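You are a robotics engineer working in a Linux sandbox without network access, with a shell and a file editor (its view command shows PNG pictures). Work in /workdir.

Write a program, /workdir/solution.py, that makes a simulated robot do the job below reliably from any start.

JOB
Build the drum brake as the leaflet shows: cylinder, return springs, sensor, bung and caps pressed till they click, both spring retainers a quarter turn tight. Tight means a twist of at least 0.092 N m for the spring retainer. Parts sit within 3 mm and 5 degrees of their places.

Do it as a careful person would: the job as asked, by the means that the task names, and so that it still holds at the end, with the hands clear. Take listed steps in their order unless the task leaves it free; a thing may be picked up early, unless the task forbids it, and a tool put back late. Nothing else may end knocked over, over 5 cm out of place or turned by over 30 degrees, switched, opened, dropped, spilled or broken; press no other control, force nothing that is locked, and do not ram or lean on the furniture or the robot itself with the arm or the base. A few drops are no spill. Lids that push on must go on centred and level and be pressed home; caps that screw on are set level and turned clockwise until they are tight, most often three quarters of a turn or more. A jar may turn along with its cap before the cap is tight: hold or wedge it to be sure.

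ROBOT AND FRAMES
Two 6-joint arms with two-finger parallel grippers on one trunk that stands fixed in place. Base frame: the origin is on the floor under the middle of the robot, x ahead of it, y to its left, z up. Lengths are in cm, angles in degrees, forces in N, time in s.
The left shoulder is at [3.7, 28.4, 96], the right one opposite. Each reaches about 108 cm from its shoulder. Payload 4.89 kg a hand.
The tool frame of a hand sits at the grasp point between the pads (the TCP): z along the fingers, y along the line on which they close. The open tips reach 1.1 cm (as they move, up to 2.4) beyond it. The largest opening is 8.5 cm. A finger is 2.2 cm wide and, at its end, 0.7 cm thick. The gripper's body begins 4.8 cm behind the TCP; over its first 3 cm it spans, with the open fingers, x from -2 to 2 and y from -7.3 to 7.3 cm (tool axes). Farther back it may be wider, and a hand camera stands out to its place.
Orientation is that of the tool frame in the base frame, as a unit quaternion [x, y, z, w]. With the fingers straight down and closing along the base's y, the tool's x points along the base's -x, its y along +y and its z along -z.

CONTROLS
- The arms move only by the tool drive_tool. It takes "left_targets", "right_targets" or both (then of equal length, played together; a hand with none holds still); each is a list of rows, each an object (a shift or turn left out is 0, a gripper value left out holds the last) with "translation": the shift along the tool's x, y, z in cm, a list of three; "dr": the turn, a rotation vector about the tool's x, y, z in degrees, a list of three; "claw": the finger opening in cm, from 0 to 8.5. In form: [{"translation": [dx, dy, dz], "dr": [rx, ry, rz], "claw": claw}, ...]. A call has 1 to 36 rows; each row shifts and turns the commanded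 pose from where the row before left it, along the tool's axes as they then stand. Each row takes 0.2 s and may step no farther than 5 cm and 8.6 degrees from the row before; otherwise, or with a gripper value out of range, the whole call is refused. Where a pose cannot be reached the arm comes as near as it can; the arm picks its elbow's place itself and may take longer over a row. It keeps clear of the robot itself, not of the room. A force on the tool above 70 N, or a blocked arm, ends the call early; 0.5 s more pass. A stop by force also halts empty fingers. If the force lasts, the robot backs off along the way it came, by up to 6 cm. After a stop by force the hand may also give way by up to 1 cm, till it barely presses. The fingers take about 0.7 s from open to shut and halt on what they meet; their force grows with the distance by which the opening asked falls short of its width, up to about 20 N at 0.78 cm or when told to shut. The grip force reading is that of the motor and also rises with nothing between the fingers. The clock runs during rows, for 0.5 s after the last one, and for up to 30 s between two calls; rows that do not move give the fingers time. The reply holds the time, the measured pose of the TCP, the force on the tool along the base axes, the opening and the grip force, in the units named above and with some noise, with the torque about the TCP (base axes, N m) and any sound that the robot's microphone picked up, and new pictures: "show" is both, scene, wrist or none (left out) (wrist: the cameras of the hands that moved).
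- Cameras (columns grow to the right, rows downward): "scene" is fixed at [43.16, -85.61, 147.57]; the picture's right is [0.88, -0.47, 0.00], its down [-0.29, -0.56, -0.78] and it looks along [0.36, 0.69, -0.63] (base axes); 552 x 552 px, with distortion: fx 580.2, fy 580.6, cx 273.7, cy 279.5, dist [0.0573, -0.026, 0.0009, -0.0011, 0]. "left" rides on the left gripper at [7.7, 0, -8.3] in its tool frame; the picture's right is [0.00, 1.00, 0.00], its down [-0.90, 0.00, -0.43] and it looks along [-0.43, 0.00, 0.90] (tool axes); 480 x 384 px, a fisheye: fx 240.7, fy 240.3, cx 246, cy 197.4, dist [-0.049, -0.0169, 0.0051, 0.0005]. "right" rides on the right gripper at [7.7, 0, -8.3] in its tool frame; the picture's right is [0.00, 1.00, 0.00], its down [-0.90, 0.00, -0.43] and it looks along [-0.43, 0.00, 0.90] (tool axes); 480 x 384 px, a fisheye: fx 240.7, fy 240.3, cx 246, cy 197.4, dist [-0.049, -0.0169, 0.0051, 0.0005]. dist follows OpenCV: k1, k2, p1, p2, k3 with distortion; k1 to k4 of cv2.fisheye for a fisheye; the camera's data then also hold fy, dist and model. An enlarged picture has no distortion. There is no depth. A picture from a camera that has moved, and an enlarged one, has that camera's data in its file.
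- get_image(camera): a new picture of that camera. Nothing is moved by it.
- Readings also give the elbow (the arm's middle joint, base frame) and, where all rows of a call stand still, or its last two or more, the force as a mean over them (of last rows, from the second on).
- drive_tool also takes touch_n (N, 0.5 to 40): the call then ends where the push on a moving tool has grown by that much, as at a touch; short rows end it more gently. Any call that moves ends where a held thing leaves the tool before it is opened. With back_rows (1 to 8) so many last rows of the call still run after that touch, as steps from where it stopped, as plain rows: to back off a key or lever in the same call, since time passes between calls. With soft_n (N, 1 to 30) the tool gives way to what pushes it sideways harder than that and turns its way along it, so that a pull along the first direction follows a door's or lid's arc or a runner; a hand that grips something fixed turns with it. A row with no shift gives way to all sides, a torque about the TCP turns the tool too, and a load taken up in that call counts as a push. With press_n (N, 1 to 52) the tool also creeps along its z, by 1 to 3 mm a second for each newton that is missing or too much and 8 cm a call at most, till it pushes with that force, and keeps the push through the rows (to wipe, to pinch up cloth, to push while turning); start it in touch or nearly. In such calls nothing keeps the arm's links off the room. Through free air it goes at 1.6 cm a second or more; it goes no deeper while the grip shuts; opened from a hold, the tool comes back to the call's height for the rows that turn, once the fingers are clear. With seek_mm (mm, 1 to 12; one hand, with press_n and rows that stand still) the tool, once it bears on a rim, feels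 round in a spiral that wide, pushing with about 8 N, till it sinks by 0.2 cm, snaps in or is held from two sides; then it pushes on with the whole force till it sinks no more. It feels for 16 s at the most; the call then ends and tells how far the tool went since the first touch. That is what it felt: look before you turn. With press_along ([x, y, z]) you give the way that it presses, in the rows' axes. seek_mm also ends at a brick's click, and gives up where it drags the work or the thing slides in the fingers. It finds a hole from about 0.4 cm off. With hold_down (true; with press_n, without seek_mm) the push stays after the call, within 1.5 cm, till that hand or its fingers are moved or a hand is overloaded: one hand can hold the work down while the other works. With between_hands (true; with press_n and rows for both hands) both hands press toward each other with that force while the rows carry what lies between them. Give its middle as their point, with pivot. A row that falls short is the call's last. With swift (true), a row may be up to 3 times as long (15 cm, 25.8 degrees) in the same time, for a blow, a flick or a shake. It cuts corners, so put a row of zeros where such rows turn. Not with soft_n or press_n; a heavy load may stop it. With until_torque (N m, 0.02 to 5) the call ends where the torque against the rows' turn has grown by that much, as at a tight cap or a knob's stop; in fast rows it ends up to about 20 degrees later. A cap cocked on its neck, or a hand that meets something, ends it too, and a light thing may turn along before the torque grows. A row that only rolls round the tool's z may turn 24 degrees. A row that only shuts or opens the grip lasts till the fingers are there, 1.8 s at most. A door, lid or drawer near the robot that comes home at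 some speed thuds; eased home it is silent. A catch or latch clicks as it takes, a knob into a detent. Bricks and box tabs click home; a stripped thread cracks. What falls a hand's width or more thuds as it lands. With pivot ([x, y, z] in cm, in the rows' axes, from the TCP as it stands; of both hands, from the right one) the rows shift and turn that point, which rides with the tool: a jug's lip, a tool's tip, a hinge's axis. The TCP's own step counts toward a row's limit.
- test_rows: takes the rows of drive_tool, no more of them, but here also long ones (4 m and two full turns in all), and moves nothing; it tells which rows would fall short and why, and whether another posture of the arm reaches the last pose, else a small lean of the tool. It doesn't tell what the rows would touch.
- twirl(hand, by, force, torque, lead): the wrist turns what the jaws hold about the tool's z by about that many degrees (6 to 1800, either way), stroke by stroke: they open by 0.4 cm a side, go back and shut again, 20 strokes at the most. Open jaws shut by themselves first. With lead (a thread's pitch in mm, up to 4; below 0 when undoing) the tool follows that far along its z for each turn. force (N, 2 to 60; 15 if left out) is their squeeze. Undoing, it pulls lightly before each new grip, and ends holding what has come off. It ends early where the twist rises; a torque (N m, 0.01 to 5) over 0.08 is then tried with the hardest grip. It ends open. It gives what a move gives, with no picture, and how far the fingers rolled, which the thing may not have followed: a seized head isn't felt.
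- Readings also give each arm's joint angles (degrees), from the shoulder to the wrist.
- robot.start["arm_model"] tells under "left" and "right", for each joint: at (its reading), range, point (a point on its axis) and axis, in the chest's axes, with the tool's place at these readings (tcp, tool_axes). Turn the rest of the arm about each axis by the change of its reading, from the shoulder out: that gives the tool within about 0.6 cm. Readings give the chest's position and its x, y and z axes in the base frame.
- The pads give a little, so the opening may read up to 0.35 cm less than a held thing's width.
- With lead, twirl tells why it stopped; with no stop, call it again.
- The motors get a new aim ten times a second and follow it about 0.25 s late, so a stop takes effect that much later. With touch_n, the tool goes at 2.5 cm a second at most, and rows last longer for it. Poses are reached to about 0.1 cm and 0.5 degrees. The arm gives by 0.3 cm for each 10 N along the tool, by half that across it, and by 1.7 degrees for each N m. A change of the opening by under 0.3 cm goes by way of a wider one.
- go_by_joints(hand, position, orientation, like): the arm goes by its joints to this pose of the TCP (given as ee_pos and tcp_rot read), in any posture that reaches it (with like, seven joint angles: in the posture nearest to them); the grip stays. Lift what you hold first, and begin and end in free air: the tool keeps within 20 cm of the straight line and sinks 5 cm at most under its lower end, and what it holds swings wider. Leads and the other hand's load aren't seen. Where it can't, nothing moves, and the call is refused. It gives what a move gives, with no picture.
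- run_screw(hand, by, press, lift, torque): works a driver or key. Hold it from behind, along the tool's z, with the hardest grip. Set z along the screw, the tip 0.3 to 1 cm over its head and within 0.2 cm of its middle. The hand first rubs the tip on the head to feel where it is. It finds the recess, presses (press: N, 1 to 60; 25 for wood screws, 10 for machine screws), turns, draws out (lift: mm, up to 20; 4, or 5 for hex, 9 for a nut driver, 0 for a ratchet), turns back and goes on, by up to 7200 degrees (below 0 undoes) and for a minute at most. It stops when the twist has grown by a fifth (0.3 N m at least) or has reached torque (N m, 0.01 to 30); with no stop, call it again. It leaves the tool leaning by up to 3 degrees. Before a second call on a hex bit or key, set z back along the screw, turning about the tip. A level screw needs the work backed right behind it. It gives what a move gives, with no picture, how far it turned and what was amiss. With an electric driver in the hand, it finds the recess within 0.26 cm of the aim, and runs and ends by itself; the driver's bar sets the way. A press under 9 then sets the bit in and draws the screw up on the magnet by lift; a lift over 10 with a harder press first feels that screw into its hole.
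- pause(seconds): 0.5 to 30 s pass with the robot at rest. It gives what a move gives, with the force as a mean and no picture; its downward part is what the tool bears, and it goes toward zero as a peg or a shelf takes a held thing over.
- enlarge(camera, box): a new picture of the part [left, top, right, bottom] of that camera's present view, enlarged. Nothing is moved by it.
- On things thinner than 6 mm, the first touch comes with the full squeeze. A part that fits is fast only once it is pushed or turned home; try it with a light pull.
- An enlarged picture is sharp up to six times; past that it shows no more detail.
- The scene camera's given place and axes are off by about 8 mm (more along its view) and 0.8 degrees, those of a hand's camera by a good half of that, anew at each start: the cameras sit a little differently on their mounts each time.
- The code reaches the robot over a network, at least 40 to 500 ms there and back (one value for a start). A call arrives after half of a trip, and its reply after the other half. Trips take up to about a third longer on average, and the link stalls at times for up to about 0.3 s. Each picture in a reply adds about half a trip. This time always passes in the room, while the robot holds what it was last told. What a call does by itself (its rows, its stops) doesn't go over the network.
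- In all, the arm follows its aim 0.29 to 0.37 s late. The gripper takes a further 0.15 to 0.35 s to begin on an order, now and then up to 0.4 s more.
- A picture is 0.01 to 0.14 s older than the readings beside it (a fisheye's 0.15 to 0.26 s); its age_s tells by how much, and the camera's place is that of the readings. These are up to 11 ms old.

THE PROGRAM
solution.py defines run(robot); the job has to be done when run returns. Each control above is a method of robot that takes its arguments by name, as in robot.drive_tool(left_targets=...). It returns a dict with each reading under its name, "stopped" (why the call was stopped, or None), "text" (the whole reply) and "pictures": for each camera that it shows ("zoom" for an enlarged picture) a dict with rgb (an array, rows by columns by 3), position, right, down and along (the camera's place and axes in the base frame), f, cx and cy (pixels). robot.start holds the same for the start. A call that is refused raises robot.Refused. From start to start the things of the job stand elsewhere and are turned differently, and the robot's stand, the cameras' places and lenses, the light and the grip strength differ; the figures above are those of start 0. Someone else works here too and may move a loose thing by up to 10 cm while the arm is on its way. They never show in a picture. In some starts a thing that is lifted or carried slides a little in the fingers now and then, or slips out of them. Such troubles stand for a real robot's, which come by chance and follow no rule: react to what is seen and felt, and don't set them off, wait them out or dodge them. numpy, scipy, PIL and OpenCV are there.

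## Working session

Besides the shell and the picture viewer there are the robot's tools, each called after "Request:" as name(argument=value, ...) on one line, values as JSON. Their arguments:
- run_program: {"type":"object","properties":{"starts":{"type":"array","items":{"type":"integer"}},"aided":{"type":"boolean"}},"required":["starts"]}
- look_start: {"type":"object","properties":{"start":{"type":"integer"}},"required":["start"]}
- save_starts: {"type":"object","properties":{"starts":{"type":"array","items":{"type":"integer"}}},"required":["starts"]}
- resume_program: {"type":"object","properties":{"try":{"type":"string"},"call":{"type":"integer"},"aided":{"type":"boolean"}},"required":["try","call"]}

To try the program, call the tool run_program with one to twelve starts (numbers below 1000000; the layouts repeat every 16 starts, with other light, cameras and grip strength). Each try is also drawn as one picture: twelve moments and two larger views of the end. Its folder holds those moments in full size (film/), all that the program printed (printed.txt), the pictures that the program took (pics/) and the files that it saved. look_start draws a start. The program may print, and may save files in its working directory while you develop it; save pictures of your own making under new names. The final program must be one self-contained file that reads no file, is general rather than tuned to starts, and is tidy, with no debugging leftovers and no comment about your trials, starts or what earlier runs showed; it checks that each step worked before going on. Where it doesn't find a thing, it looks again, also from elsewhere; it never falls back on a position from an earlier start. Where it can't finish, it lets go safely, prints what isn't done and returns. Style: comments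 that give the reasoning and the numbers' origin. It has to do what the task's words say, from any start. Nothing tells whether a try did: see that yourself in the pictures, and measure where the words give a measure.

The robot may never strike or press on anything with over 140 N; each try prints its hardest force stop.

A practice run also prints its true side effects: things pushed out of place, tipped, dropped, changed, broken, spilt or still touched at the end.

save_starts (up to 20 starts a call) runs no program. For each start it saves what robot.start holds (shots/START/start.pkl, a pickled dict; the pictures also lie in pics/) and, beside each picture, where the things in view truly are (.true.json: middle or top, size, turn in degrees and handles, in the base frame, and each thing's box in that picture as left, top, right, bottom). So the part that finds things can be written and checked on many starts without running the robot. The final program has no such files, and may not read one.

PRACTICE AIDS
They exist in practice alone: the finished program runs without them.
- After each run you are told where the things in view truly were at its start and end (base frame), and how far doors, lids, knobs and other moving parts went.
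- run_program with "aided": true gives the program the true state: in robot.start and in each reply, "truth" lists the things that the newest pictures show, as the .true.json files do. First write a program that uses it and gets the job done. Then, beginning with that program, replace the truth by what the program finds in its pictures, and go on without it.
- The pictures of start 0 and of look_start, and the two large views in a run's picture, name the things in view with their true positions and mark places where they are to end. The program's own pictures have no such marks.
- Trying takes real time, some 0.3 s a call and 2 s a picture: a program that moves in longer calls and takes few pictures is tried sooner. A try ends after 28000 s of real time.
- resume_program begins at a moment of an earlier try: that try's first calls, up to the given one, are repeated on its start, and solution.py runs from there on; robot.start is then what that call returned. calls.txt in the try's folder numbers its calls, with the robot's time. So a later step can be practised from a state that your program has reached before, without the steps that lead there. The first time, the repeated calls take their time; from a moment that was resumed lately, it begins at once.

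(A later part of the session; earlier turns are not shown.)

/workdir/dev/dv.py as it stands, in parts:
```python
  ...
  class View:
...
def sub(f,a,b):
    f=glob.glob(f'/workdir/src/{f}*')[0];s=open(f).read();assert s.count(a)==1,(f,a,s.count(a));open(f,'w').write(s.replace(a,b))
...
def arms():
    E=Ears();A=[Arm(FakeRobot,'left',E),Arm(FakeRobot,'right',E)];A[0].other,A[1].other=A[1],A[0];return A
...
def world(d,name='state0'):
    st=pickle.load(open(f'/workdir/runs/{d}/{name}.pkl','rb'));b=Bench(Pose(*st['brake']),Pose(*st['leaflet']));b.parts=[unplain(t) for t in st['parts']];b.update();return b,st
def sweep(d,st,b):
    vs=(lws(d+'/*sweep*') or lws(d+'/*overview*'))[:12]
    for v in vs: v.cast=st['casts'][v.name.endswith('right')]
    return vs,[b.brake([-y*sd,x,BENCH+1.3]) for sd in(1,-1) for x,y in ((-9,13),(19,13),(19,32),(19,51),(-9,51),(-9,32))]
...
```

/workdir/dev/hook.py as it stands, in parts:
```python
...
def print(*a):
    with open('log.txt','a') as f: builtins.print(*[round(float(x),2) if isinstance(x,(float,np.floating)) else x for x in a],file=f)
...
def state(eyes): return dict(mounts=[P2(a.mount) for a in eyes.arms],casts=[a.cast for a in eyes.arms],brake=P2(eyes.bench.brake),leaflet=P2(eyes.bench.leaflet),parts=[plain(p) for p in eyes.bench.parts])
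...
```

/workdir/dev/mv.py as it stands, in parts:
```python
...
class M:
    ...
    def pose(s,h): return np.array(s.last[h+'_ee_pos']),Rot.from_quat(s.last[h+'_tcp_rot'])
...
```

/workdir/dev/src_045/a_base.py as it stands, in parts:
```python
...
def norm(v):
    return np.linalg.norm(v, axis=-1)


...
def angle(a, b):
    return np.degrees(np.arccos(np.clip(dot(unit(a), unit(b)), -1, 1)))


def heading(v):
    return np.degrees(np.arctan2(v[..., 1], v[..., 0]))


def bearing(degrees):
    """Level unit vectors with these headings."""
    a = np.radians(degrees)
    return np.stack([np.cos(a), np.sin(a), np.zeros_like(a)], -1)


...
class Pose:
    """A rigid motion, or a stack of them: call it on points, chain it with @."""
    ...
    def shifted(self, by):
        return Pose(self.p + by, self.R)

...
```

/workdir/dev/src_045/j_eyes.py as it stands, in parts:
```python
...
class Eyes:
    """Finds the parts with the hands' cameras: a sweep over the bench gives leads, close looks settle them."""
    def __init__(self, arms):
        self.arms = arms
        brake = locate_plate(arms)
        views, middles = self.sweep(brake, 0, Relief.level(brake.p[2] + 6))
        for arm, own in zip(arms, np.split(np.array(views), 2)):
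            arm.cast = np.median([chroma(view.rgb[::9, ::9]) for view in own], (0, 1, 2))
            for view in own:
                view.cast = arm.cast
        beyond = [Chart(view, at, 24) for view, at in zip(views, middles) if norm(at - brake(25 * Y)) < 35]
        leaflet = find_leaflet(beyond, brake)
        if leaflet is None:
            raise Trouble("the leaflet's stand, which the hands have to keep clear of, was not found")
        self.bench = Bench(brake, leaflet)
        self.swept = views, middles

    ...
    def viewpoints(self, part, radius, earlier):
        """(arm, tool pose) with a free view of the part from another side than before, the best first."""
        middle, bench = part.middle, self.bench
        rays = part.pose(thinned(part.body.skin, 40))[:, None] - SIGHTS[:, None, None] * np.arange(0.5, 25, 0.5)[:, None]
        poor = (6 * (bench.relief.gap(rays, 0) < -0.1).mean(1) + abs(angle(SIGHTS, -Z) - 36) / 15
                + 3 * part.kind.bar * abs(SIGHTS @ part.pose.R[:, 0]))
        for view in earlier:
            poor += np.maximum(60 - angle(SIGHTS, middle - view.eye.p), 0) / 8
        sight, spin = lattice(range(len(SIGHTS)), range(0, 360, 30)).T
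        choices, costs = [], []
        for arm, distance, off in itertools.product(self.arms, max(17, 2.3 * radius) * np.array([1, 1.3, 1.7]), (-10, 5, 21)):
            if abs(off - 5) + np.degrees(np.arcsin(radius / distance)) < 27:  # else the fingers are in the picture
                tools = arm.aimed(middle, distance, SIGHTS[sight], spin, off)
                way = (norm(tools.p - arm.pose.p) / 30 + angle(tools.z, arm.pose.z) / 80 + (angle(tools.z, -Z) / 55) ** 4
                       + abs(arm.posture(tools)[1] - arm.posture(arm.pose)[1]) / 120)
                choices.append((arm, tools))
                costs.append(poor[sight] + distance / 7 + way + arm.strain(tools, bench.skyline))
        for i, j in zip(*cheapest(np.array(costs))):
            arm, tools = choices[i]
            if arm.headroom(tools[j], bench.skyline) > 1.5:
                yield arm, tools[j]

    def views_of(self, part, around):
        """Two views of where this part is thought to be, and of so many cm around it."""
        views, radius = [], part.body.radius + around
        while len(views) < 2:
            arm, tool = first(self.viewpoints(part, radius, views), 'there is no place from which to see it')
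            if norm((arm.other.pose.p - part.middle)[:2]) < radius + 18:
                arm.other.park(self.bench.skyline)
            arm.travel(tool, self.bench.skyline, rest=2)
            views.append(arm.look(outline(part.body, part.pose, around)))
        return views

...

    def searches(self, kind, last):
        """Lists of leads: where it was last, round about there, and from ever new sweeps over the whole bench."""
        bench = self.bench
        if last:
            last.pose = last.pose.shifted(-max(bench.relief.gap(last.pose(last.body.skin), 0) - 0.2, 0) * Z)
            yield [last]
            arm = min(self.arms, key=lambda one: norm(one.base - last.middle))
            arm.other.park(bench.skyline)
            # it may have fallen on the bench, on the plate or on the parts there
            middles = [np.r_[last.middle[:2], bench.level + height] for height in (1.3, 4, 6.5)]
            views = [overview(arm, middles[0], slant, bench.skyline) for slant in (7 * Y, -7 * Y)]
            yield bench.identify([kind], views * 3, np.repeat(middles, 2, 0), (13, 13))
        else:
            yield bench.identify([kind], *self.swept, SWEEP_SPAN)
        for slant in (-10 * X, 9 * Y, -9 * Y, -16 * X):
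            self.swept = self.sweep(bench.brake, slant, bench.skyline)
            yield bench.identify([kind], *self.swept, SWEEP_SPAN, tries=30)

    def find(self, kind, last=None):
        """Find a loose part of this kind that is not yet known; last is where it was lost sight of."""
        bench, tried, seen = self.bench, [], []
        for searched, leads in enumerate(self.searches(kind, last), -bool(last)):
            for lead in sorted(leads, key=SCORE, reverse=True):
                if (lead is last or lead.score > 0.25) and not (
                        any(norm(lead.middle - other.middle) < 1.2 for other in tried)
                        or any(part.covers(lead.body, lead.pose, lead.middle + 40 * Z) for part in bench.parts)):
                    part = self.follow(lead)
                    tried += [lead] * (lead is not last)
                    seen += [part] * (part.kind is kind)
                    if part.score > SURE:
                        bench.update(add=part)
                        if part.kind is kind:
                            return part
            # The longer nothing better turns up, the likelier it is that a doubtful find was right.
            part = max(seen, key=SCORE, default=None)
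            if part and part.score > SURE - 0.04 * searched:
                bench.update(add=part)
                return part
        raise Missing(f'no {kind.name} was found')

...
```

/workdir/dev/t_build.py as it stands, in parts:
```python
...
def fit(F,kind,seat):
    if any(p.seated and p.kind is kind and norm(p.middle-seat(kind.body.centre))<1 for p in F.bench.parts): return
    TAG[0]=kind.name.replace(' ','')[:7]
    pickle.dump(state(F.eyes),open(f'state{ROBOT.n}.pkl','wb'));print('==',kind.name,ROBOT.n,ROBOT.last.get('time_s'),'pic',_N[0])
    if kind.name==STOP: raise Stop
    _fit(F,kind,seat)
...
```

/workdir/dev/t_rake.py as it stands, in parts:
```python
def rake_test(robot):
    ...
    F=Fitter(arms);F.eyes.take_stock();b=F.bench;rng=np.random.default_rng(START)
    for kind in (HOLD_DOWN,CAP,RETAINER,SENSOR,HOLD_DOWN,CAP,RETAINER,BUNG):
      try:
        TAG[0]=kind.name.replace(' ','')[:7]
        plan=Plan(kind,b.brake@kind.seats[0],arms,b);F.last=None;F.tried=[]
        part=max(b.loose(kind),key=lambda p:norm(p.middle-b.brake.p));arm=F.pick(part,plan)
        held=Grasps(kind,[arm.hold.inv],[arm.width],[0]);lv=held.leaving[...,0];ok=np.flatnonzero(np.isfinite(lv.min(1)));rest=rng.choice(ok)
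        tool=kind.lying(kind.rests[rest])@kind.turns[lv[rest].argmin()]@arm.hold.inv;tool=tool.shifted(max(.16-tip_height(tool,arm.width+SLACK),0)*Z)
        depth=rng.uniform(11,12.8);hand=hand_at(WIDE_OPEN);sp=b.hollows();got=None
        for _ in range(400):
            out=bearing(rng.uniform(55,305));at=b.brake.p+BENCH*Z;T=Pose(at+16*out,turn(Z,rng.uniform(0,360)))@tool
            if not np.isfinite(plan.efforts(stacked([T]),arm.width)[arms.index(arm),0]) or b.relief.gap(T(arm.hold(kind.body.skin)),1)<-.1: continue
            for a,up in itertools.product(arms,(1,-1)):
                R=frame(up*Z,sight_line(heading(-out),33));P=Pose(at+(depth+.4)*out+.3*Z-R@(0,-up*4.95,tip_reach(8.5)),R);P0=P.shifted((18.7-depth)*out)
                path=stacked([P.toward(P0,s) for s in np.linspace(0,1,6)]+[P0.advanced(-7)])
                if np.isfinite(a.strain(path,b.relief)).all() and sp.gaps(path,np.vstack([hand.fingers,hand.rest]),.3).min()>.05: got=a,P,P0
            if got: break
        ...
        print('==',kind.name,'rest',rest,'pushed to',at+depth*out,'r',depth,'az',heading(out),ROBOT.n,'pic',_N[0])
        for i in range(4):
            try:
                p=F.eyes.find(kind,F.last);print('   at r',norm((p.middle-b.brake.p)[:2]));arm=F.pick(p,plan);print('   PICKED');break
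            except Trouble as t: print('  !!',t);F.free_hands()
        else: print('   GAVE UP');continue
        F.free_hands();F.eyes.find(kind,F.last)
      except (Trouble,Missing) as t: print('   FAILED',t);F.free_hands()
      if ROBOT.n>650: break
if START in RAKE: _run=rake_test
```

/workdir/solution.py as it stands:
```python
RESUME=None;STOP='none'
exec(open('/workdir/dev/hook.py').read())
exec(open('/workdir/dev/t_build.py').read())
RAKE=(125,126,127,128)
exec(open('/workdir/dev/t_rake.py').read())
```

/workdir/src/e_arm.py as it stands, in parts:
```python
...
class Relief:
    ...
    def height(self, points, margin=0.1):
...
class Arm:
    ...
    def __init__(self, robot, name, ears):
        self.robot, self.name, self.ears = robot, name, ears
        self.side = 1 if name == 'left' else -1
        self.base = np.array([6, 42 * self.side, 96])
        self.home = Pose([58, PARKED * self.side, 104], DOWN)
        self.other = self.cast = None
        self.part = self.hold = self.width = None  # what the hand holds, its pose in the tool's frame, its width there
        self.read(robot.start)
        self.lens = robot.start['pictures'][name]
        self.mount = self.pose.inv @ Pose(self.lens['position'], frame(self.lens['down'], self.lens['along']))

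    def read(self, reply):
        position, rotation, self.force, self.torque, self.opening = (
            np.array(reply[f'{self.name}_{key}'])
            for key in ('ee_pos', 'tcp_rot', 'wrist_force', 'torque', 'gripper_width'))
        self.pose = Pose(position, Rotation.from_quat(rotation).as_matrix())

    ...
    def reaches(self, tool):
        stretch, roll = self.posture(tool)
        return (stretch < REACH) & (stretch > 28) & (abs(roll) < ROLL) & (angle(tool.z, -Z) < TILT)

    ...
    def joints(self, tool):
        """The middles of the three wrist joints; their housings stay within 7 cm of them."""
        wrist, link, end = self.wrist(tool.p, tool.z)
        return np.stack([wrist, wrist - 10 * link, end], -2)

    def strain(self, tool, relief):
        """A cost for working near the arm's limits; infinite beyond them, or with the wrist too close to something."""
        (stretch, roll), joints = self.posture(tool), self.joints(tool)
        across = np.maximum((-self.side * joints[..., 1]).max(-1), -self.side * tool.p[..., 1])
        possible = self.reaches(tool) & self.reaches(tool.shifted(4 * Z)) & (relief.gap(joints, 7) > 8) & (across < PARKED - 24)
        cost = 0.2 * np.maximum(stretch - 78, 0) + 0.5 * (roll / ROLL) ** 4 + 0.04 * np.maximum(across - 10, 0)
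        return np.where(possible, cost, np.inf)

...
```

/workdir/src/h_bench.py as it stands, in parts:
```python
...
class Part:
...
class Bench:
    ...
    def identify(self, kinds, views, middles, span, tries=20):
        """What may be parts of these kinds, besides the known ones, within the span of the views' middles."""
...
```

View /workdir/pics/s.png

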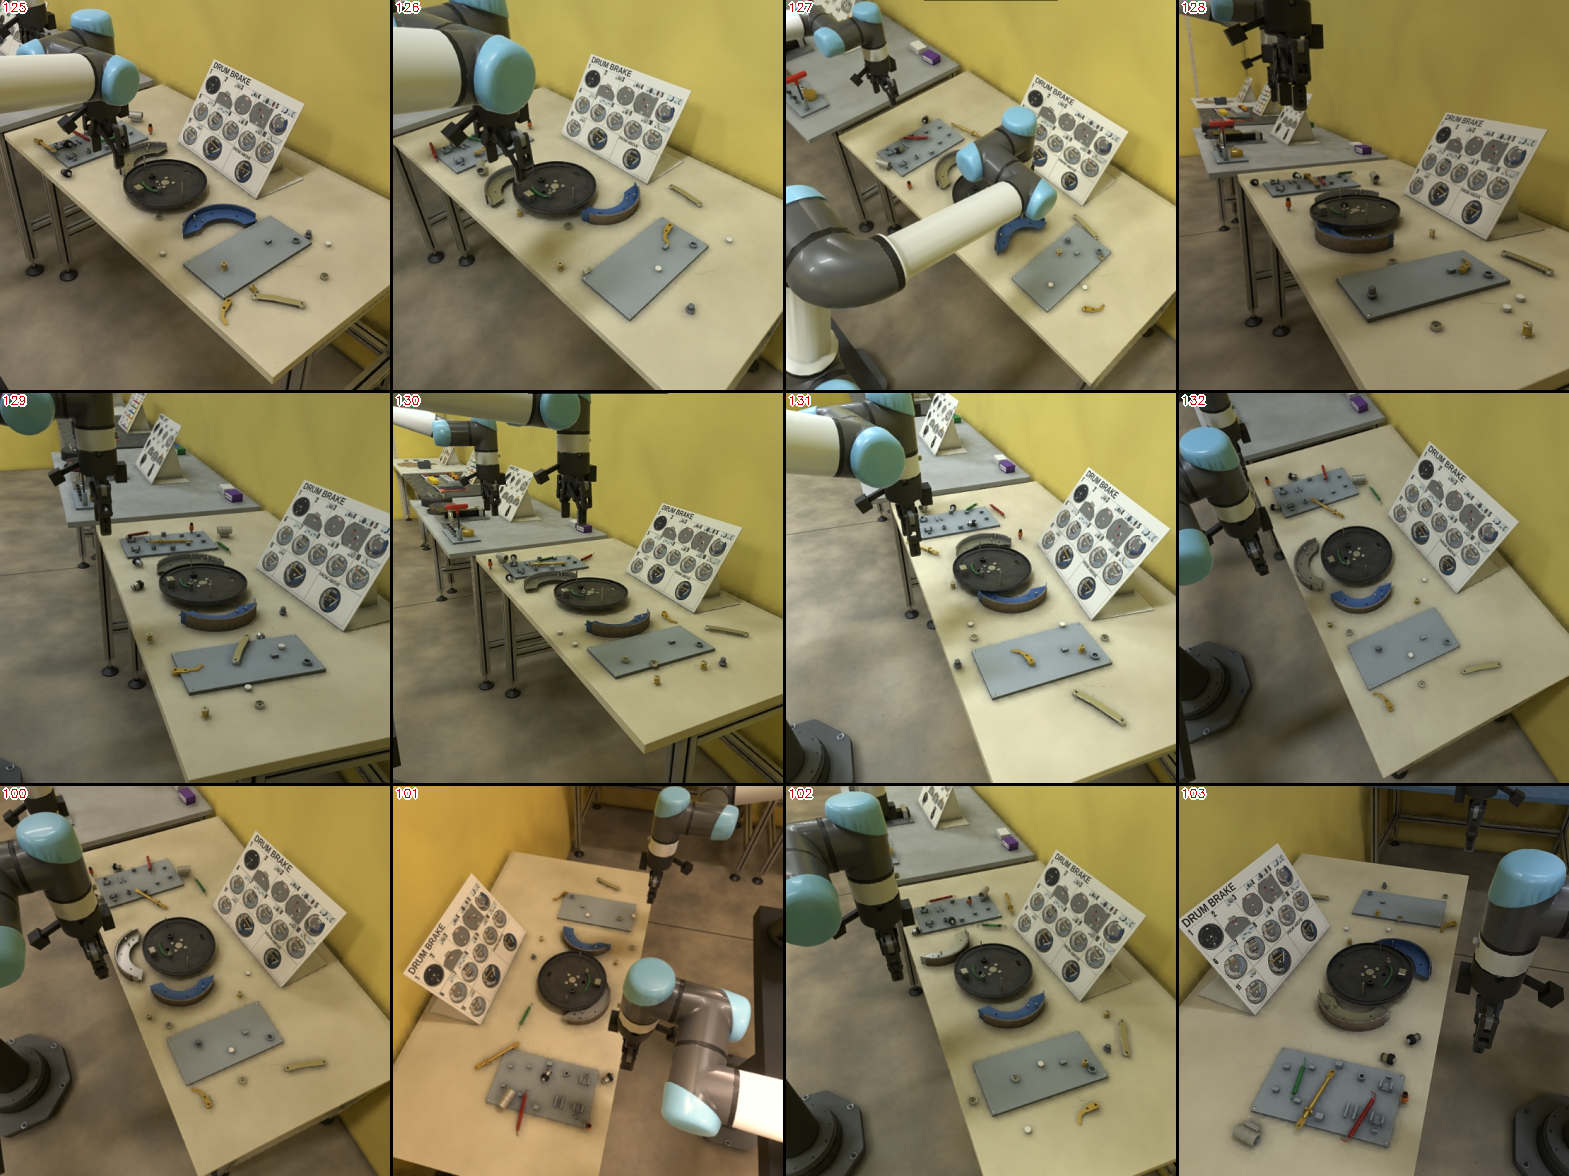

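```bash
cd /workdir; ./dv <<'E'
sub('e_',"""        self.other = self.cast = None
""","""        self.other = self.cast = None
        self.outmost = np.inf  # how far to its own side the wrist may go
""")
sub('e_',"""        possible = self.reaches(tool) & self.reaches(tool.shifted(4 * Z)) & (relief.gap(joints, 7) > 8) & (across < PARKED - 24)
""","""        possible = (self.reaches(tool) & self.reaches(tool.shifted(4 * Z)) & (relief.gap(joints, 7) > 8)
                    & (across < PARKED - 24) & ((self.side * joints[..., 1]).max(-1) < self.outmost))
""")
sub('j_',"""            arm.cast = np.median(""","""            arm.outmost = arm.side * brake.p[1] + BENCH_HALF + 12  # farther out stand the things of the next bench
            arm.cast = np.median(""")
sub('j_',"""        poor = (6 * (bench.relief.gap(rays, 0) < -0.1).mean(1) + abs(angle(SIGHTS, -Z) - 36) / 15
                + 3 * part.kind.bar * abs(SIGHTS @ part.pose.R[:, 0]))
""","""        under_plate = (rays[..., 2] < bench.brake.p[2] - 0.6) & (norm((rays - bench.brake.p)[..., :2]) < PLATE_RADIUS + 0.2)
        hidden = ((rays[..., 2] < bench.relief.height(rays, 0) - 0.1) & ~under_plate).any(2).mean(1)
        poor = 6 * hidden + abs(angle(SIGHTS, -Z) - 36) / 15 + 3 * part.kind.bar * abs(SIGHTS @ part.pose.R[:, 0])
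""")
sub('j_','''    def views_of(self, part, around):
        """Two views of where this part is thought to be, and of so many cm around it."""
        views, radius = [], part.body.radius + around
        while len(views) < 2:''','''    def views_of(self, part, around, count=2):
        """Views of where this part is thought to be, and of so many cm around it."""
        views, radius = [], part.body.radius + around
        while len(views) < count:''')
sub('j_',"""        for slant in (-10 * X, 9 * Y, -9 * Y, -16 * X):
            self.swept = self.sweep(bench.brake, slant, bench.skyline)
            yield bench.identify([kind], *self.swept, SWEEP_SPAN, tries=30)
""","""        for slant, offset in ((-10 * X, 0), (9 * Y, 20), (-9 * Y, -10), (-16 * X, 10)):
            self.swept = self.sweep(bench.brake, slant, bench.skyline)
            yield bench.identify([kind], *self.swept, SWEEP_SPAN, tries=30)
            yield self.peer(kind, offset)
""")
sub('j_','''    def searches(self, kind, last):
        """Lists of leads: where it was last, round about there, and from ever new sweeps over the whole bench."""''','''    def peer(self, kind, offset):
        """Leads from low views under the plate's rim, on all sides but the leaflet's."""
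        places = self.bench.brake.p + BENCH * Z + 10.5 * bearing(np.arange(60, 301, 40) + offset)
        views = [view for place in places for view in self.views_of(Part(HOLD_DOWN, Pose(place), 0), 4.5, count=1)]
        return self.bench.identify([kind], views, places + Z, (4.5, 4.5))

    def searches(self, kind, last):
        """Lists of leads: where it was last, round about there, from ever new sweeps over the whole bench and under the plate."""''')
sub('j_',"SURE - 0.04 * searched","SURE - 0.015 * searched")
E
cat > dev/ev_peer.py <<'E'
from dv import *
log=lambda *a:None
A=arms();E=Eyes.__new__(Eyes);E.arms=A
for d,n in (('044_start105',-1),('044_start108',0),('044_start107',-6)):
  states=sorted(int(re.findall(r'state(\d+)',f)[0]) for f in glob.glob(f'/workdir/runs/{d}/state*'))
  b,st=world(d,f'state{states[n]}');E.bench=b;print(d,b.brake.p)
  for a in A: a.pose=a.home
  for az in range(50,321,20):
    p=Part(HOLD_DOWN,Pose(b.brake.p+BENCH*Z+10.5*bearing(az)),0)
    arm,tool=next(E.viewpoints(p,p.body.radius+4.5,[]));eye=(tool@arm.mount).p;s=p.middle-eye;arm.pose=tool
    out=[]
    p=Part(RETAINER,Pose(b.brake.p+BENCH*Z+11.5*bearing(az)),0);vs=[]
    for i in range(2):
        a2,t2=next(E.viewpoints(p,p.body.radius+1.8,vs));v=View(a2.lens,t2@a2.mount);vs.append(v);s2=p.middle-v.eye.p;out.append(f'{(heading(-s2)-az+180)%360-180:.0f}/{90-angle(s2,-Z):.0f}/{norm(s2):.0f}')
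    print(az,arm.name,f'az {(heading(-s)-az+180)%360-180:.0f} el {90-angle(s,-Z):.0f} d {norm(s):.0f} tilt {angle(tool.z,-Z):.0f}',out)
E
cd dev; python ev_peer.py
```

```text
044_start105 [80.499 -6.016 77.012]
50 left az 30 el 38 d 17 tilt 47 ['30/50/17', '50/25/22']
70 left az 10 el 38 d 17 tilt 48 ['10/38/17', '50/38/17']
90 left az 10 el 38 d 17 tilt 47 ['-10/50/17', '50/25/22']
110 left az -10 el 38 d 17 tilt 48 ['10/50/17', '-50/38/22']
130 left az -10 el 38 d 17 tilt 47 ['-10/38/17', '50/38/17']
150 left az -10 el 38 d 17 tilt 48 ['10/50/17', '-50/25/22']
170 left az -30 el 38 d 17 tilt 48 ['-10/50/17', '-50/38/17']
190 left az -10 el 38 d 17 tilt 47 ['-10/38/17', '50/38/17']
210 left az -30 el 38 d 17 tilt 47 ['-30/38/17', '50/38/22']
230 left az -30 el 38 d 17 tilt 47 ['-50/38/17', '30/38/22']
250 right az -10 el 38 d 17 tilt 47 ['-10/38/17', '50/25/22']
270 right az -30 el 38 d 17 tilt 47 ['-30/38/17', '30/38/22']
290 right az -30 el 38 d 17 tilt 48 ['-10/50/17', '-50/25/22']
310 right az -50 el 38 d 17 tilt 48 ['-30/38/17', '-130/50/17']
044_start108 [85.519 -6.008 77.022]
50 left az 50 el 38 d 17 tilt 47 ['50/38/22', '10/50/22']
70 left az 30 el 38 d 17 tilt 47 ['30/50/17', '-10/50/22']
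90 left az 10 el 38 d 17 tilt 47 ['-10/50/17', '50/25/22']
110 left az -10 el 38 d 17 tilt 48 ['10/50/17', '-50/38/22']
130 left az -10 el 38 d 17 tilt 47 ['-10/38/17', '50/38/17']
150 left az -30 el 38 d 17 tilt 47 ['-30/38/17', '50/38/17']
170 left az -30 el 38 d 17 tilt 48 ['-10/50/17', '-50/38/17']
190 left az -10 el 38 d 17 tilt 47 ['-10/38/17', '50/38/17']
210 left az -30 el 38 d 17 tilt 47 ['-30/38/17', '50/50/22']
230 left az -30 el 50 d 17 tilt 35 ['-30/50/17', '50/38/22']
250 right az -10 el 38 d 17 tilt 47 ['-10/38/17', '50/38/22']
270 right az -30 el 38 d 17 tilt 47 ['-30/38/17', '30/38/17']
290 right az -30 el 38 d 17 tilt 48 ['-30/50/17', '10/38/22']
310 right az -50 el 38 d 17 tilt 48 ['-50/50/17', '-50/25/22']
044_start107 [ 80.49  -10.998  77.012]
50 left az 30 el 38 d 17 tilt 47 ['30/38/22', '10/50/22']
70 left az 10 el 38 d 17 tilt 48 ['10/50/17', '50/38/17']
90 left az 10 el 38 d 17 tilt 47 ['-10/50/17', '50/38/17']
110 left az 10 el 38 d 17 tilt 47 ['10/38/17', '-50/38/22']
130 left az 10 el 38 d 17 tilt 48 ['10/50/17', '-50/38/22']
150 left az 10 el 38 d 17 tilt 47 ['10/50/17', '-50/25/22']
170 left az -10 el 38 d 17 tilt 48 ['10/50/17', '-50/25/22']
190 left az -10 el 38 d 17 tilt 47 ['-10/38/17', '50/38/22']
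210 left az -30 el 38 d 17 tilt 47 ['-30/38/17', '50/38/22']
230 left az -30 el 38 d 17 tilt 47 ['-30/50/17', '50/38/22']
250 right az -10 el 38 d 17 tilt 47 ['-10/38/17', '50/38/22']
270 right az -30 el 38 d 17 tilt 47 ['-30/38/17', '30/38/22']
290 right az -30 el 38 d 17 tilt 48 ['-10/50/17', '-50/25/22']
310 right az -50 el 38 d 17 tilt 48 ['-30/38/17', '-130/50/17']
```

```bash
cd /workdir; ./dv <<'E'
todo=[(k,s) for k in KINDS for s in k.seats]
for d in ('044_start106','044_start107','044_start108','047_start131'):
  L=open(f'/workdir/runs/{d}/log.txt').read();H=re.findall(r'^== (?!END).* (\d+) [\d.]+ pic (\d+)',L,re.M);out=[]
  N=len(glob.glob(f'/workdir/runs/{d}/[0-9][0-9][0-9]_*.pkl'))
  for (kind,seat),(n,_),p in zip(todo,H,[int(h[1]) for h in H[1:]]+[N]):
    b,st=world(d,f'state{n}');vs=lws(f'{d}/{p-2:03d}_*')+lws(f'{d}/{p-1:03d}_*')
    f=Fit(kind.body,b.brake@seat,vs,(.12,),b.fixed+[(q.body,q.pose) for q in b.parts if q.seated]);out.append(f'{kind.name[:4]} {f.seen:.2f}')
  print(*out)
E
```

```text
whee 1.00 pist 0.53 pist 0.50 bung 0.94 sens 0.90 blue 0.99 silv 1.00 stru 0.96 red  0.97 gree 0.94 hold 0.97 hold 0.98 spri 0.98 spri 0.97 pawl 0.90 leve 0.95 pivo 1.00 pivo 1.00
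whee 0.95 pist 0.51 pist 0.53 bung 0.91 sens 0.90 blue 0.99 silv 0.97 stru 0.95 red  0.96 gree 0.94 hold 0.98 hold 0.98 spri 0.97 spri 0.97 pawl 0.91 leve 0.93 pivo 0.99 pivo 1.00
whee 0.96 pist 0.50 pist 0.54 bung 0.94 sens 0.90 blue 0.99 silv 0.99 stru 0.96 red  0.97 gree 0.95 hold 0.97 hold 0.98 spri 0.97 spri 0.97 pawl 0.92 leve 0.91 pivo 1.00 pivo 1.00
whee 1.00 pist 0.53 pist 0.56 bung 0.95 sens 0.89 blue 0.99 silv 0.97 stru 0.96 red  0.96 gree 0.94 hold 0.98 hold 0.98 spri 0.98 spri 0.97 pawl 0.88 leve 0.93 pivo 1.00 pivo 0.99
```

```bash
cd /workdir; ./dv <<'E'
sub('h_',"min(1, 0.5 + fit.seen)","min(1, 0.5 + fit.seen, 3 * fit.seen)")
E
sed -i 's/depth=rng.uniform(11,12.8);/depth=rng.uniform(11.6,12.8)+(kind is HOLD_DOWN and rest==0);/; s/ROBOT.n>650/ROBOT.n>520/' dev/t_rake.py
./build dev; printf "RAKE=(133,134,135,136)\nexec(open('/workdir/dev/t_rake.py').read())\nif START in RAKE: LIMIT=2000\n" >> solution.py; cat solution.py
```

```text
RESUME=None;STOP='none'
exec(open('/workdir/dev/hook.py').read())
exec(open('/workdir/dev/t_build.py').read())
RAKE=(133,134,135,136)
exec(open('/workdir/dev/t_rake.py').read())
if START in RAKE: LIMIT=2000
```

Request:
run_program(starts=[133,134,135,136,137,138,139,140], aided=true)

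```text
start 133: the program ran to its end; ended at 2010 s after 811 calls; force stops 0; side effects: none; picture: runs/048_start133/film.png
truly, at the start (base frame, cm): brake piston middle [60.8, 24.7, 75.2], turned -138.0 degrees; brake piston middle [79.4, 28.7, 76.2], turned 72.0 degrees; silver brake shoe middle [72.0, 2.3, 75.9], turned -43.0 degrees; blue brake shoe middle [80.5, -24.4, 75.9], turned 85.0 degrees; adjuster strut middle [96.7, 26.0, 75.3], turned -135.0 degrees; yellow hold-down spring middle [66.7, -18.4, 75.1], turned 128.0 degrees; yellow hold-down spring middle [97.6, -22.7, 75.1], turned -149.0 degrees; handbrake lever middle [78.3, -59.2, 74.6], turned 96.0 degrees; adjuster pawl middle [96.7, -46.4, 75.7], turned 44.0 degrees; wheel cylinder middle [88.4, 38.0, 77.1], turned -108.0 degrees; red return spring middle [83.1, 40.2, 75.8], turned 94.0 degrees; green return spring middle [92.8, 10.7, 74.9], turned -97.0 degrees; spring retainer middle [69.5, -39.9, 75.4], turned -27.0 degrees; spring retainer middle [62.0, -27.3, 74.4], turned -49.0 degrees; white pivot cap middle [64.2, -42.5, 75.5], turned -60.0 degrees; white pivot cap middle [82.7, -38.6, 75.5], turned 131.0 degrees
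truly, at the end (base frame, cm): brake piston middle [60.8, 24.7, 75.2], turned -138.0 degrees; brake piston middle [79.4, 28.7, 76.2], turned 72.0 degrees; silver brake shoe middle [72.0, 2.3, 75.9], turned -43.0 degrees; blue brake shoe middle [80.5, -24.4, 75.9], turned 85.0 degrees; adjuster strut middle [96.7, 26.0, 75.3], turned -135.0 degrees; yellow hold-down spring middle [66.7, -18.4, 75.1], turned 128.0 degrees; yellow hold-down spring middle [69.3, 15.9, 75.1], turned -142.0 degrees; handbrake lever middle [78.3, -59.2, 74.6], turned 96.0 degrees; adjuster pawl middle [96.7, -46.4, 75.7], turned 44.0 degrees; wheel cylinder middle [88.8, 29.0, 77.1], turned -102.0 degrees; red return spring middle [83.1, 40.2, 75.8], turned 94.0 degrees; green return spring middle [92.8, 10.7, 74.9], turned -97.0 degrees; spring retainer middle [70.8, -11.8, 74.4], turned -146.0 degrees; spring retainer middle [62.0, -27.3, 74.4], turned -49.0 degrees; white pivot cap middle [72.2, -10.9, 74.5], turned -16.0 degrees; white pivot cap middle [82.7, -38.6, 75.5], turned 131.0 degrees

start 134: the program ran to its end; ended at 1681 s after 692 calls; force stops 0; side effects: none; picture: runs/048_start134/film.png
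truly, at the start (base frame, cm): brake piston middle [75.7, 30.1, 76.2], turned -93.0 degrees; brake piston middle [61.9, 29.5, 75.2], turned 2.0 degrees; silver brake shoe middle [70.1, 14.9, 75.9], turned 109.0 degrees; blue brake shoe middle [81.5, -18.0, 75.9], turned -81.0 degrees; adjuster strut middle [100.8, 35.6, 74.8], turned 76.0 degrees; yellow hold-down spring middle [105.3, -27.7, 75.1], turned 19.0 degrees; yellow hold-down spring middle [90.7, -40.3, 76.1], turned 36.0 degrees; handbrake lever middle [105.5, -36.0, 74.6], turned 179.0 degrees; adjuster pawl middle [85.3, -51.6, 74.3], turned -124.0 degrees; wheel cylinder middle [92.5, 41.8, 77.1], turned 48.0 degrees; red return spring middle [75.9, 46.9, 74.9], turned 3.0 degrees; green return spring middle [89.0, 23.2, 74.9], turned 157.0 degrees; spring retainer middle [60.9, -39.9, 74.4], turned -172.0 degrees; spring retainer middle [72.6, -38.3, 75.4], turned 117.0 degrees; white pivot cap middle [70.5, -50.5, 74.5], turned -115.0 degrees; white pivot cap middle [80.3, -36.7, 75.5], turned -93.0 degrees
truly, at the end (base frame, cm): brake piston middle [75.7, 30.1, 76.2], turned -93.0 degrees; brake piston middle [61.9, 29.5, 75.2], turned 2.0 degrees; silver brake shoe middle [70.1, 14.9, 75.9], turned 109.0 degrees; blue brake shoe middle [81.5, -18.0, 75.9], turned -81.0 degrees; adjuster strut middle [100.8, 35.6, 74.8], turned 76.0 degrees; yellow hold-down spring middle [105.3, -27.7, 75.1], turned 19.0 degrees; yellow hold-down spring middle [69.1, 54.8, 75.1], turned 110.0 degrees; handbrake lever middle [105.5, -36.0, 74.6], turned 179.0 degrees; adjuster pawl middle [85.3, -51.6, 74.3], turned -124.0 degrees; wheel cylinder middle [92.5, 41.8, 77.1], turned 48.0 degrees; red return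 spring middle [75.9, 46.9, 74.9], turned 3.0 degrees; green return spring middle [89.0, 23.2, 74.9], turned 157.0 degrees; spring retainer middle [69.8, -0.2, 74.4], turned -166.0 degrees; spring retainer middle [72.6, -38.3, 75.4], turned 117.0 degrees; white pivot cap middle [68.3, -52.9, 74.5], turned -68.0 degrees; white pivot cap middle [80.3, -36.7, 75.5], turned -93.0 degrees

start 135: the program ran to its end; ended at 1438 s after 538 calls; force stops 0; side effects: none; picture: runs/048_start135/film.png
truly, at the start (base frame, cm): brake piston middle [68.8, 24.8, 75.2], turned 167.0 degrees; brake piston middle [64.1, 17.6, 75.2], turned 49.0 degrees; silver brake shoe middle [82.4, 13.4, 75.9], turned -104.0 degrees; blue brake shoe middle [72.5, -11.8, 75.9], turned -107.0 degrees; adjuster strut middle [81.8, 38.9, 75.8], turned -99.0 degrees; yellow hold-down spring middle [85.7, -30.5, 76.1], turned 143.0 degrees; yellow hold-down spring middle [90.8, -14.4, 75.1], turned 98.0 degrees; handbrake lever middle [111.5, -35.8, 74.6], turned -57.0 degrees; adjuster pawl middle [61.4, -30.8, 74.3], turned 88.0 degrees; wheel cylinder middle [92.7, 49.4, 75.2], turned -11.0 degrees; red return spring middle [71.2, 40.6, 75.5], turned 74.0 degrees; green return spring middle [87.4, 35.8, 75.9], turned 95.0 degrees; spring retainer middle [78.0, -30.1, 75.4], turned -74.0 degrees; spring retainer middle [65.0, -48.6, 74.4], turned -106.0 degrees; white pivot cap middle [94.1, -21.2, 74.5], turned 50.0 degrees; white pivot cap middle [80.5, -24.4, 74.5], turned -33.0 degrees
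truly, at the end (base frame, cm): brake piston middle [68.8, 24.8, 75.2], turned 167.0 degrees; brake piston middle [64.1, 17.6, 75.2], turned 49.0 degrees; silver brake shoe middle [85.3, 18.5, 75.9], turned -110.0 degrees; blue brake shoe middle [72.5, -11.8, 75.9], turned -107.0 degrees; adjuster strut middle [81.8, 38.9, 75.8], turned -99.0 degrees; yellow hold-down spring middle [68.8, 53.0, 74.7], turned -90.0 degrees; yellow hold-down spring middle [90.8, -14.4, 75.1], turned 98.0 degrees; handbrake lever middle [111.5, -35.8, 74.6], turned -57.0 degrees; adjuster pawl middle [61.4, -30.8, 74.3], turned 88.0 degrees; wheel cylinder middle [92.7, 49.4, 75.2], turned -11.0 degrees; red return spring middle [71.2, 40.6, 75.5], turned 74.0 degrees; green return spring middle [87.4, 35.8, 75.9], turned 95.0 degrees; spring retainer middle [78.0, -30.1, 75.4], turned -74.0 degrees; spring retainer middle [78.5, 52.9, 74.4], turned -179.0 degrees; white pivot cap middle [72.6, -53.1, 74.5], turned -130.0 degrees; white pivot cap middle [80.5, -24.4, 74.5], turned -33.0 degrees

start 136: the program ran to its end; ended at 1765 s after 675 calls; force stops 0; side effects: none; picture: runs/048_start136/film.png
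truly, at the start (base frame, cm): brake piston middle [85.9, 35.6, 76.3], turned -83.0 degrees; brake piston middle [76.8, 17.7, 75.2], turned -58.0 degrees; silver brake shoe middle [93.4, 11.4, 75.9], turned 31.0 degrees; blue brake shoe middle [81.7, -27.1, 75.9], turned -88.0 degrees; adjuster strut middle [70.5, 43.9, 74.8], turned 166.0 degrees; yellow hold-down spring middle [67.9, -5.3, 75.1], turned 175.0 degrees; yellow hold-down spring middle [99.6, -45.1, 76.1], turned 44.0 degrees; handbrake lever middle [89.0, -60.7, 74.6], turned -57.0 degrees; adjuster pawl middle [66.7, -37.5, 74.7], turned -1.0 degrees; wheel cylinder middle [86.9, 42.8, 76.1], turned -170.0 degrees; red return spring middle [95.4, 31.0, 75.5], turned 173.0 degrees; green return spring middle [105.0, 35.8, 74.9], turned 90.0 degrees; spring retainer middle [96.1, -28.9, 74.4], turned -43.0 degrees; spring retainer middle [73.1, -56.7, 74.4], turned 153.0 degrees; white pivot cap middle [92.8, -44.1, 75.5], turned -61.0 degrees; white pivot cap middle [67.1, -51.3, 74.5], turned -137.0 degrees
truly, at the end (base frame, cm): brake piston middle [85.9, 35.6, 76.3], turned -83.0 degrees; brake piston middle [76.8, 17.7, 75.2], turned -58.0 degrees; silver brake shoe middle [93.4, 11.4, 75.9], turned 31.0 degrees; blue brake shoe middle [73.7, -25.3, 75.9], turned -85.0 degrees; adjuster strut middle [70.5, 43.9, 74.8], turned 166.0 degrees; yellow hold-down spring middle [67.9, -5.3, 75.1], turned 175.0 degrees; yellow hold-down spring middle [96.5, 49.9, 74.7], turned 89.0 degrees; handbrake lever middle [89.0, -60.7, 74.6], turned -57.0 degrees; adjuster pawl middle [66.7, -37.5, 74.7], turned -1.0 degrees; wheel cylinder middle [86.9, 42.8, 76.1], turned -170.0 degrees; red return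 spring middle [95.4, 31.0, 75.5], turned 173.0 degrees; green return spring middle [105.0, 35.8, 74.9], turned 90.0 degrees; spring retainer middle [96.1, -28.9, 74.4], turned -43.0 degrees; spring retainer middle [74.8, -9.2, 74.4], turned -1.0 degrees; white pivot cap middle [92.8, -44.1, 75.5], turned -61.0 degrees; white pivot cap middle [73.5, 6.1, 74.5], turned 113.0 degrees

start 137: the program ran to its end; ended at 1683 s after 693 calls; force stops 0; side effects: none; picture: runs/048_start137/film.png
truly, at the start (base frame, cm): brake piston middle [87.5, 42.3, 75.2], turned 138.0 degrees; brake piston middle [100.1, 38.9, 75.3], turned 88.0 degrees; silver brake shoe middle [79.7, 14.3, 75.9], turned -84.0 degrees; blue brake shoe middle [86.8, -28.9, 75.9], turned -92.0 degrees; adjuster strut middle [82.9, 27.8, 75.8], turned 136.0 degrees; yellow hold-down spring middle [76.8, -46.8, 76.1], turned -138.0 degrees; yellow hold-down spring middle [72.4, -44.2, 76.1], turned -111.0 degrees; handbrake lever middle [86.9, -56.4, 74.6], turned 123.0 degrees; adjuster pawl middle [86.8, -42.9, 75.3], turned 170.0 degrees; wheel cylinder middle [62.2, 28.2, 76.1], turned -104.0 degrees; red return spring middle [66.4, 6.8, 74.9], turned 92.0 degrees; green return spring middle [100.2, 31.4, 74.9], turned 91.0 degrees; spring retainer middle [76.4, -56.0, 74.4], turned 41.0 degrees; spring retainer middle [63.4, -34.5, 75.0], turned -128.0 degrees; white pivot cap middle [93.4, -38.2, 75.5], turned 76.0 degrees; white pivot cap middle [62.3, -5.9, 74.5], turned -175.0 degrees
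truly, at the end (base frame, cm): brake piston middle [89.3, -8.6, 79.1], turned -90.0 degrees; brake piston middle [89.3, -3.5, 79.1], turned 90.0 degrees; silver brake shoe middle [80.0, 0.3, 79.2], turned -90.0 degrees; blue brake shoe middle [80.0, -12.3, 79.2], turned -90.0 degrees; adjuster strut middle [83.5, -6.1, 79.4], turned -90.0 degrees; yellow hold-down spring middle [79.8, -15.2, 80.4], turned -41.0 degrees; yellow hold-down spring middle [79.7, 3.2, 80.4], turned -14.0 degrees; handbrake lever middle [80.6, -12.0, 79.9], turned -90.0 degrees; adjuster pawl middle [83.8, 0.1, 79.9], turned -88.0 degrees; wheel cylinder middle [89.3, -6.0, 78.4], turned 90.0 degrees; red return spring middle [86.1, -6.0, 79.5], turned 90.0 degrees; green return spring middle [73.9, -6.0, 79.5], turned -90.0 degrees; spring retainer middle [79.7, -15.2, 82.0], turned -4.0 degrees; spring retainer middle [79.7, 3.2, 82.0], turned -53.0 degrees; white pivot cap middle [85.3, 2.3, 81.0], turned 165.0 degrees; white pivot cap middle [85.3, -14.4, 81.0], turned 96.0 degrees

start 138: the program ran to its end; ended at 1646 s after 683 calls; force stops 0; side effects: none; picture: runs/048_start138/film.png
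truly, at the start (base frame, cm): brake piston middle [66.1, 14.0, 75.2], turned 144.0 degrees; brake piston middle [75.7, 52.0, 75.2], turned -177.0 degrees; silver brake shoe middle [80.4, 23.7, 75.9], turned 96.0 degrees; blue brake shoe middle [74.1, -13.0, 75.9], turned -97.0 degrees; adjuster strut middle [95.1, 46.0, 75.5], turned 65.0 degrees; yellow hold-down spring middle [97.6, -3.7, 75.1], turned -150.0 degrees; yellow hold-down spring middle [59.4, -15.2, 75.1], turned -23.0 degrees; handbrake lever middle [87.4, -32.1, 75.6], turned 24.0 degrees; adjuster pawl middle [95.2, -19.2, 74.3], turned 9.0 degrees; wheel cylinder middle [85.5, 40.5, 77.1], turned -84.0 degrees; red return spring middle [102.5, 27.5, 74.5], turned 23.0 degrees; green return spring middle [64.8, 47.5, 75.1], turned -146.0 degrees; spring retainer middle [71.9, -44.1, 74.4], turned -27.0 degrees; spring retainer middle [75.5, -34.6, 75.4], turned -172.0 degrees; white pivot cap middle [97.0, -44.0, 74.5], turned 45.0 degrees; white pivot cap middle [69.1, -22.3, 74.5], turned -162.0 degrees
truly, at the end (base frame, cm): brake piston middle [89.3, 6.5, 79.1], turned 90.0 degrees; brake piston middle [89.3, 1.5, 79.1], turned -90.0 degrees; silver brake shoe middle [80.0, 10.3, 79.2], turned -90.0 degrees; blue brake shoe middle [80.0, -2.3, 79.2], turned -90.0 degrees; adjuster strut middle [83.5, 4.0, 79.4], turned -91.0 degrees; yellow hold-down spring middle [79.7, 13.1, 80.4], turned -108.0 degrees; yellow hold-down spring middle [79.7, -5.2, 80.4], turned 35.0 degrees; handbrake lever middle [80.6, -1.9, 79.9], turned -90.0 degrees; adjuster pawl middle [83.8, 10.1, 79.9], turned -89.0 degrees; wheel cylinder middle [89.3, 4.0, 78.4], turned -90.0 degrees; red return spring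 middle [86.1, 4.0, 79.5], turned -90.0 degrees; green return spring middle [73.9, 4.0, 79.5], turned 90.0 degrees; spring retainer middle [79.7, -5.2, 82.0], turned -90.0 degrees; spring retainer middle [79.7, 13.2, 82.0], turned 123.0 degrees; white pivot cap middle [85.3, 12.3, 81.0], turned 59.0 degrees; white pivot cap middle [85.2, -4.4, 81.0], turned 144.0 degrees

start 139: the program ran to its end; ended at 1751 s after 689 calls; force stops 0; side effects: none; picture: runs/048_start139/film.png
truly, at the start (base frame, cm): brake piston middle [65.9, 5.5, 75.2], turned -33.0 degrees; brake piston middle [59.4, 21.1, 75.2], turned 74.0 degrees; silver brake shoe middle [81.5, 6.4, 75.9], turned -109.0 degrees; blue brake shoe middle [70.0, -25.7, 75.9], turned -88.0 degrees; adjuster strut middle [74.1, 29.1, 76.5], turned 88.0 degrees; yellow hold-down spring middle [73.8, -34.9, 75.1], turned -72.0 degrees; yellow hold-down spring middle [87.8, -45.8, 76.1], turned 4.0 degrees; handbrake lever middle [76.6, -63.3, 74.6], turned -56.0 degrees; adjuster pawl middle [91.0, -23.3, 74.3], turned 61.0 degrees; wheel cylinder middle [61.2, 31.6, 76.1], turned -103.0 degrees; red return spring middle [95.9, 32.5, 75.8], turned 12.0 degrees; green return spring middle [98.0, 20.5, 74.9], turned 77.0 degrees; spring retainer middle [90.4, -33.2, 74.4], turned -108.0 degrees; spring retainer middle [61.6, -49.4, 74.4], turned 68.0 degrees; white pivot cap middle [64.3, -44.4, 75.5], turned -4.0 degrees; white pivot cap middle [73.4, -43.9, 75.5], turned -89.0 degrees
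truly, at the end (base frame, cm): brake piston middle [89.3, -8.5, 79.1], turned 90.0 degrees; brake piston middle [89.3, -13.5, 79.1], turned -90.0 degrees; silver brake shoe middle [80.0, -4.7, 79.2], turned -90.0 degrees; blue brake shoe middle [80.0, -17.3, 79.2], turned -90.0 degrees; adjuster strut middle [83.5, -11.0, 79.4], turned -90.0 degrees; yellow hold-down spring middle [79.7, -1.8, 80.4], turned 103.0 degrees; yellow hold-down spring middle [79.6, -20.2, 80.4], turned 71.0 degrees; handbrake lever middle [80.6, -17.0, 79.9], turned -90.0 degrees; adjuster pawl middle [83.7, -4.8, 79.9], turned -92.0 degrees; wheel cylinder middle [89.3, -11.0, 78.4], turned -90.0 degrees; red return spring middle [86.1, -11.0, 79.5], turned 90.0 degrees; green return spring middle [73.9, -11.0, 79.5], turned 90.0 degrees; spring retainer middle [79.7, -1.8, 82.0], turned 175.0 degrees; spring retainer middle [79.7, -20.2, 82.0], turned -11.0 degrees; white pivot cap middle [85.2, -2.6, 81.0], turned 74.0 degrees; white pivot cap middle [85.3, -19.3, 81.1], turned -80.0 degrees

start 140: the program ran to its end; ended at 5005 s after 1759 calls; force stops 0; side effects: db clip1 is still touched; picture: runs/048_start140/film.png
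truly, at the start (base frame, cm): brake piston middle [67.1, 21.6, 75.2], turned 89.0 degrees; brake piston middle [77.8, 38.8, 76.2], turned -146.0 degrees; silver brake shoe middle [90.6, 12.8, 75.9], turned -104.0 degrees; blue brake shoe middle [71.8, -19.4, 75.9], turned 48.0 degrees; adjuster strut middle [83.1, 31.0, 76.1], turned 96.0 degrees; yellow hold-down spring middle [97.1, -22.2, 75.1], turned 101.0 degrees; yellow hold-down spring middle [66.2, -40.5, 75.1], turned 72.0 degrees; handbrake lever middle [77.8, -38.9, 75.6], turned -67.0 degrees; adjuster pawl middle [95.7, -46.4, 75.5], turned -154.0 degrees; wheel cylinder middle [66.2, 35.9, 76.1], turned -129.0 degrees; red return spring middle [105.8, 30.6, 74.9], turned 93.0 degrees; green return spring middle [94.5, 29.2, 75.9], turned -80.0 degrees; spring retainer middle [87.2, -42.9, 75.4], turned 19.0 degrees; spring retainer middle [100.5, -31.2, 74.4], turned 83.0 degrees; white pivot cap middle [68.4, -53.0, 74.5], turned -76.0 degrees; white pivot cap middle [87.1, -56.8, 74.5], turned -149.0 degrees
truly, at the end (base frame, cm): brake piston middle [94.3, -3.5, 79.1], turned 89.0 degrees; brake piston middle [94.3, -8.5, 79.1], turned -90.0 degrees; silver brake shoe middle [85.0, 0.4, 79.2], turned -90.0 degrees; blue brake shoe middle [85.1, -12.3, 79.4], turned -90.0 degrees; adjuster strut middle [88.4, -5.9, 79.9], turned -91.0 degrees; yellow hold-down spring middle [84.7, 3.2, 80.4], turned -137.0 degrees; yellow hold-down spring middle [84.6, -15.4, 80.2], turned 146.0 degrees; handbrake lever middle [85.2, -12.3, 80.2], turned -95.0 degrees; adjuster pawl middle [88.8, 0.3, 79.8], turned -91.0 degrees; wheel cylinder middle [94.3, -6.0, 78.4], turned -91.0 degrees; red return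 spring middle [91.1, -6.0, 79.5], turned 91.0 degrees; green return spring middle [78.9, -6.0, 79.7], turned -88.0 degrees; spring retainer middle [84.7, -15.2, 82.0], turned -50.0 degrees; spring retainer middle [84.7, 3.2, 82.0], turned -15.0 degrees; white pivot cap middle [68.4, -53.0, 74.5], turned -76.0 degrees; white pivot cap middle [90.2, -14.2, 81.7], turned -158.0 degrees
```

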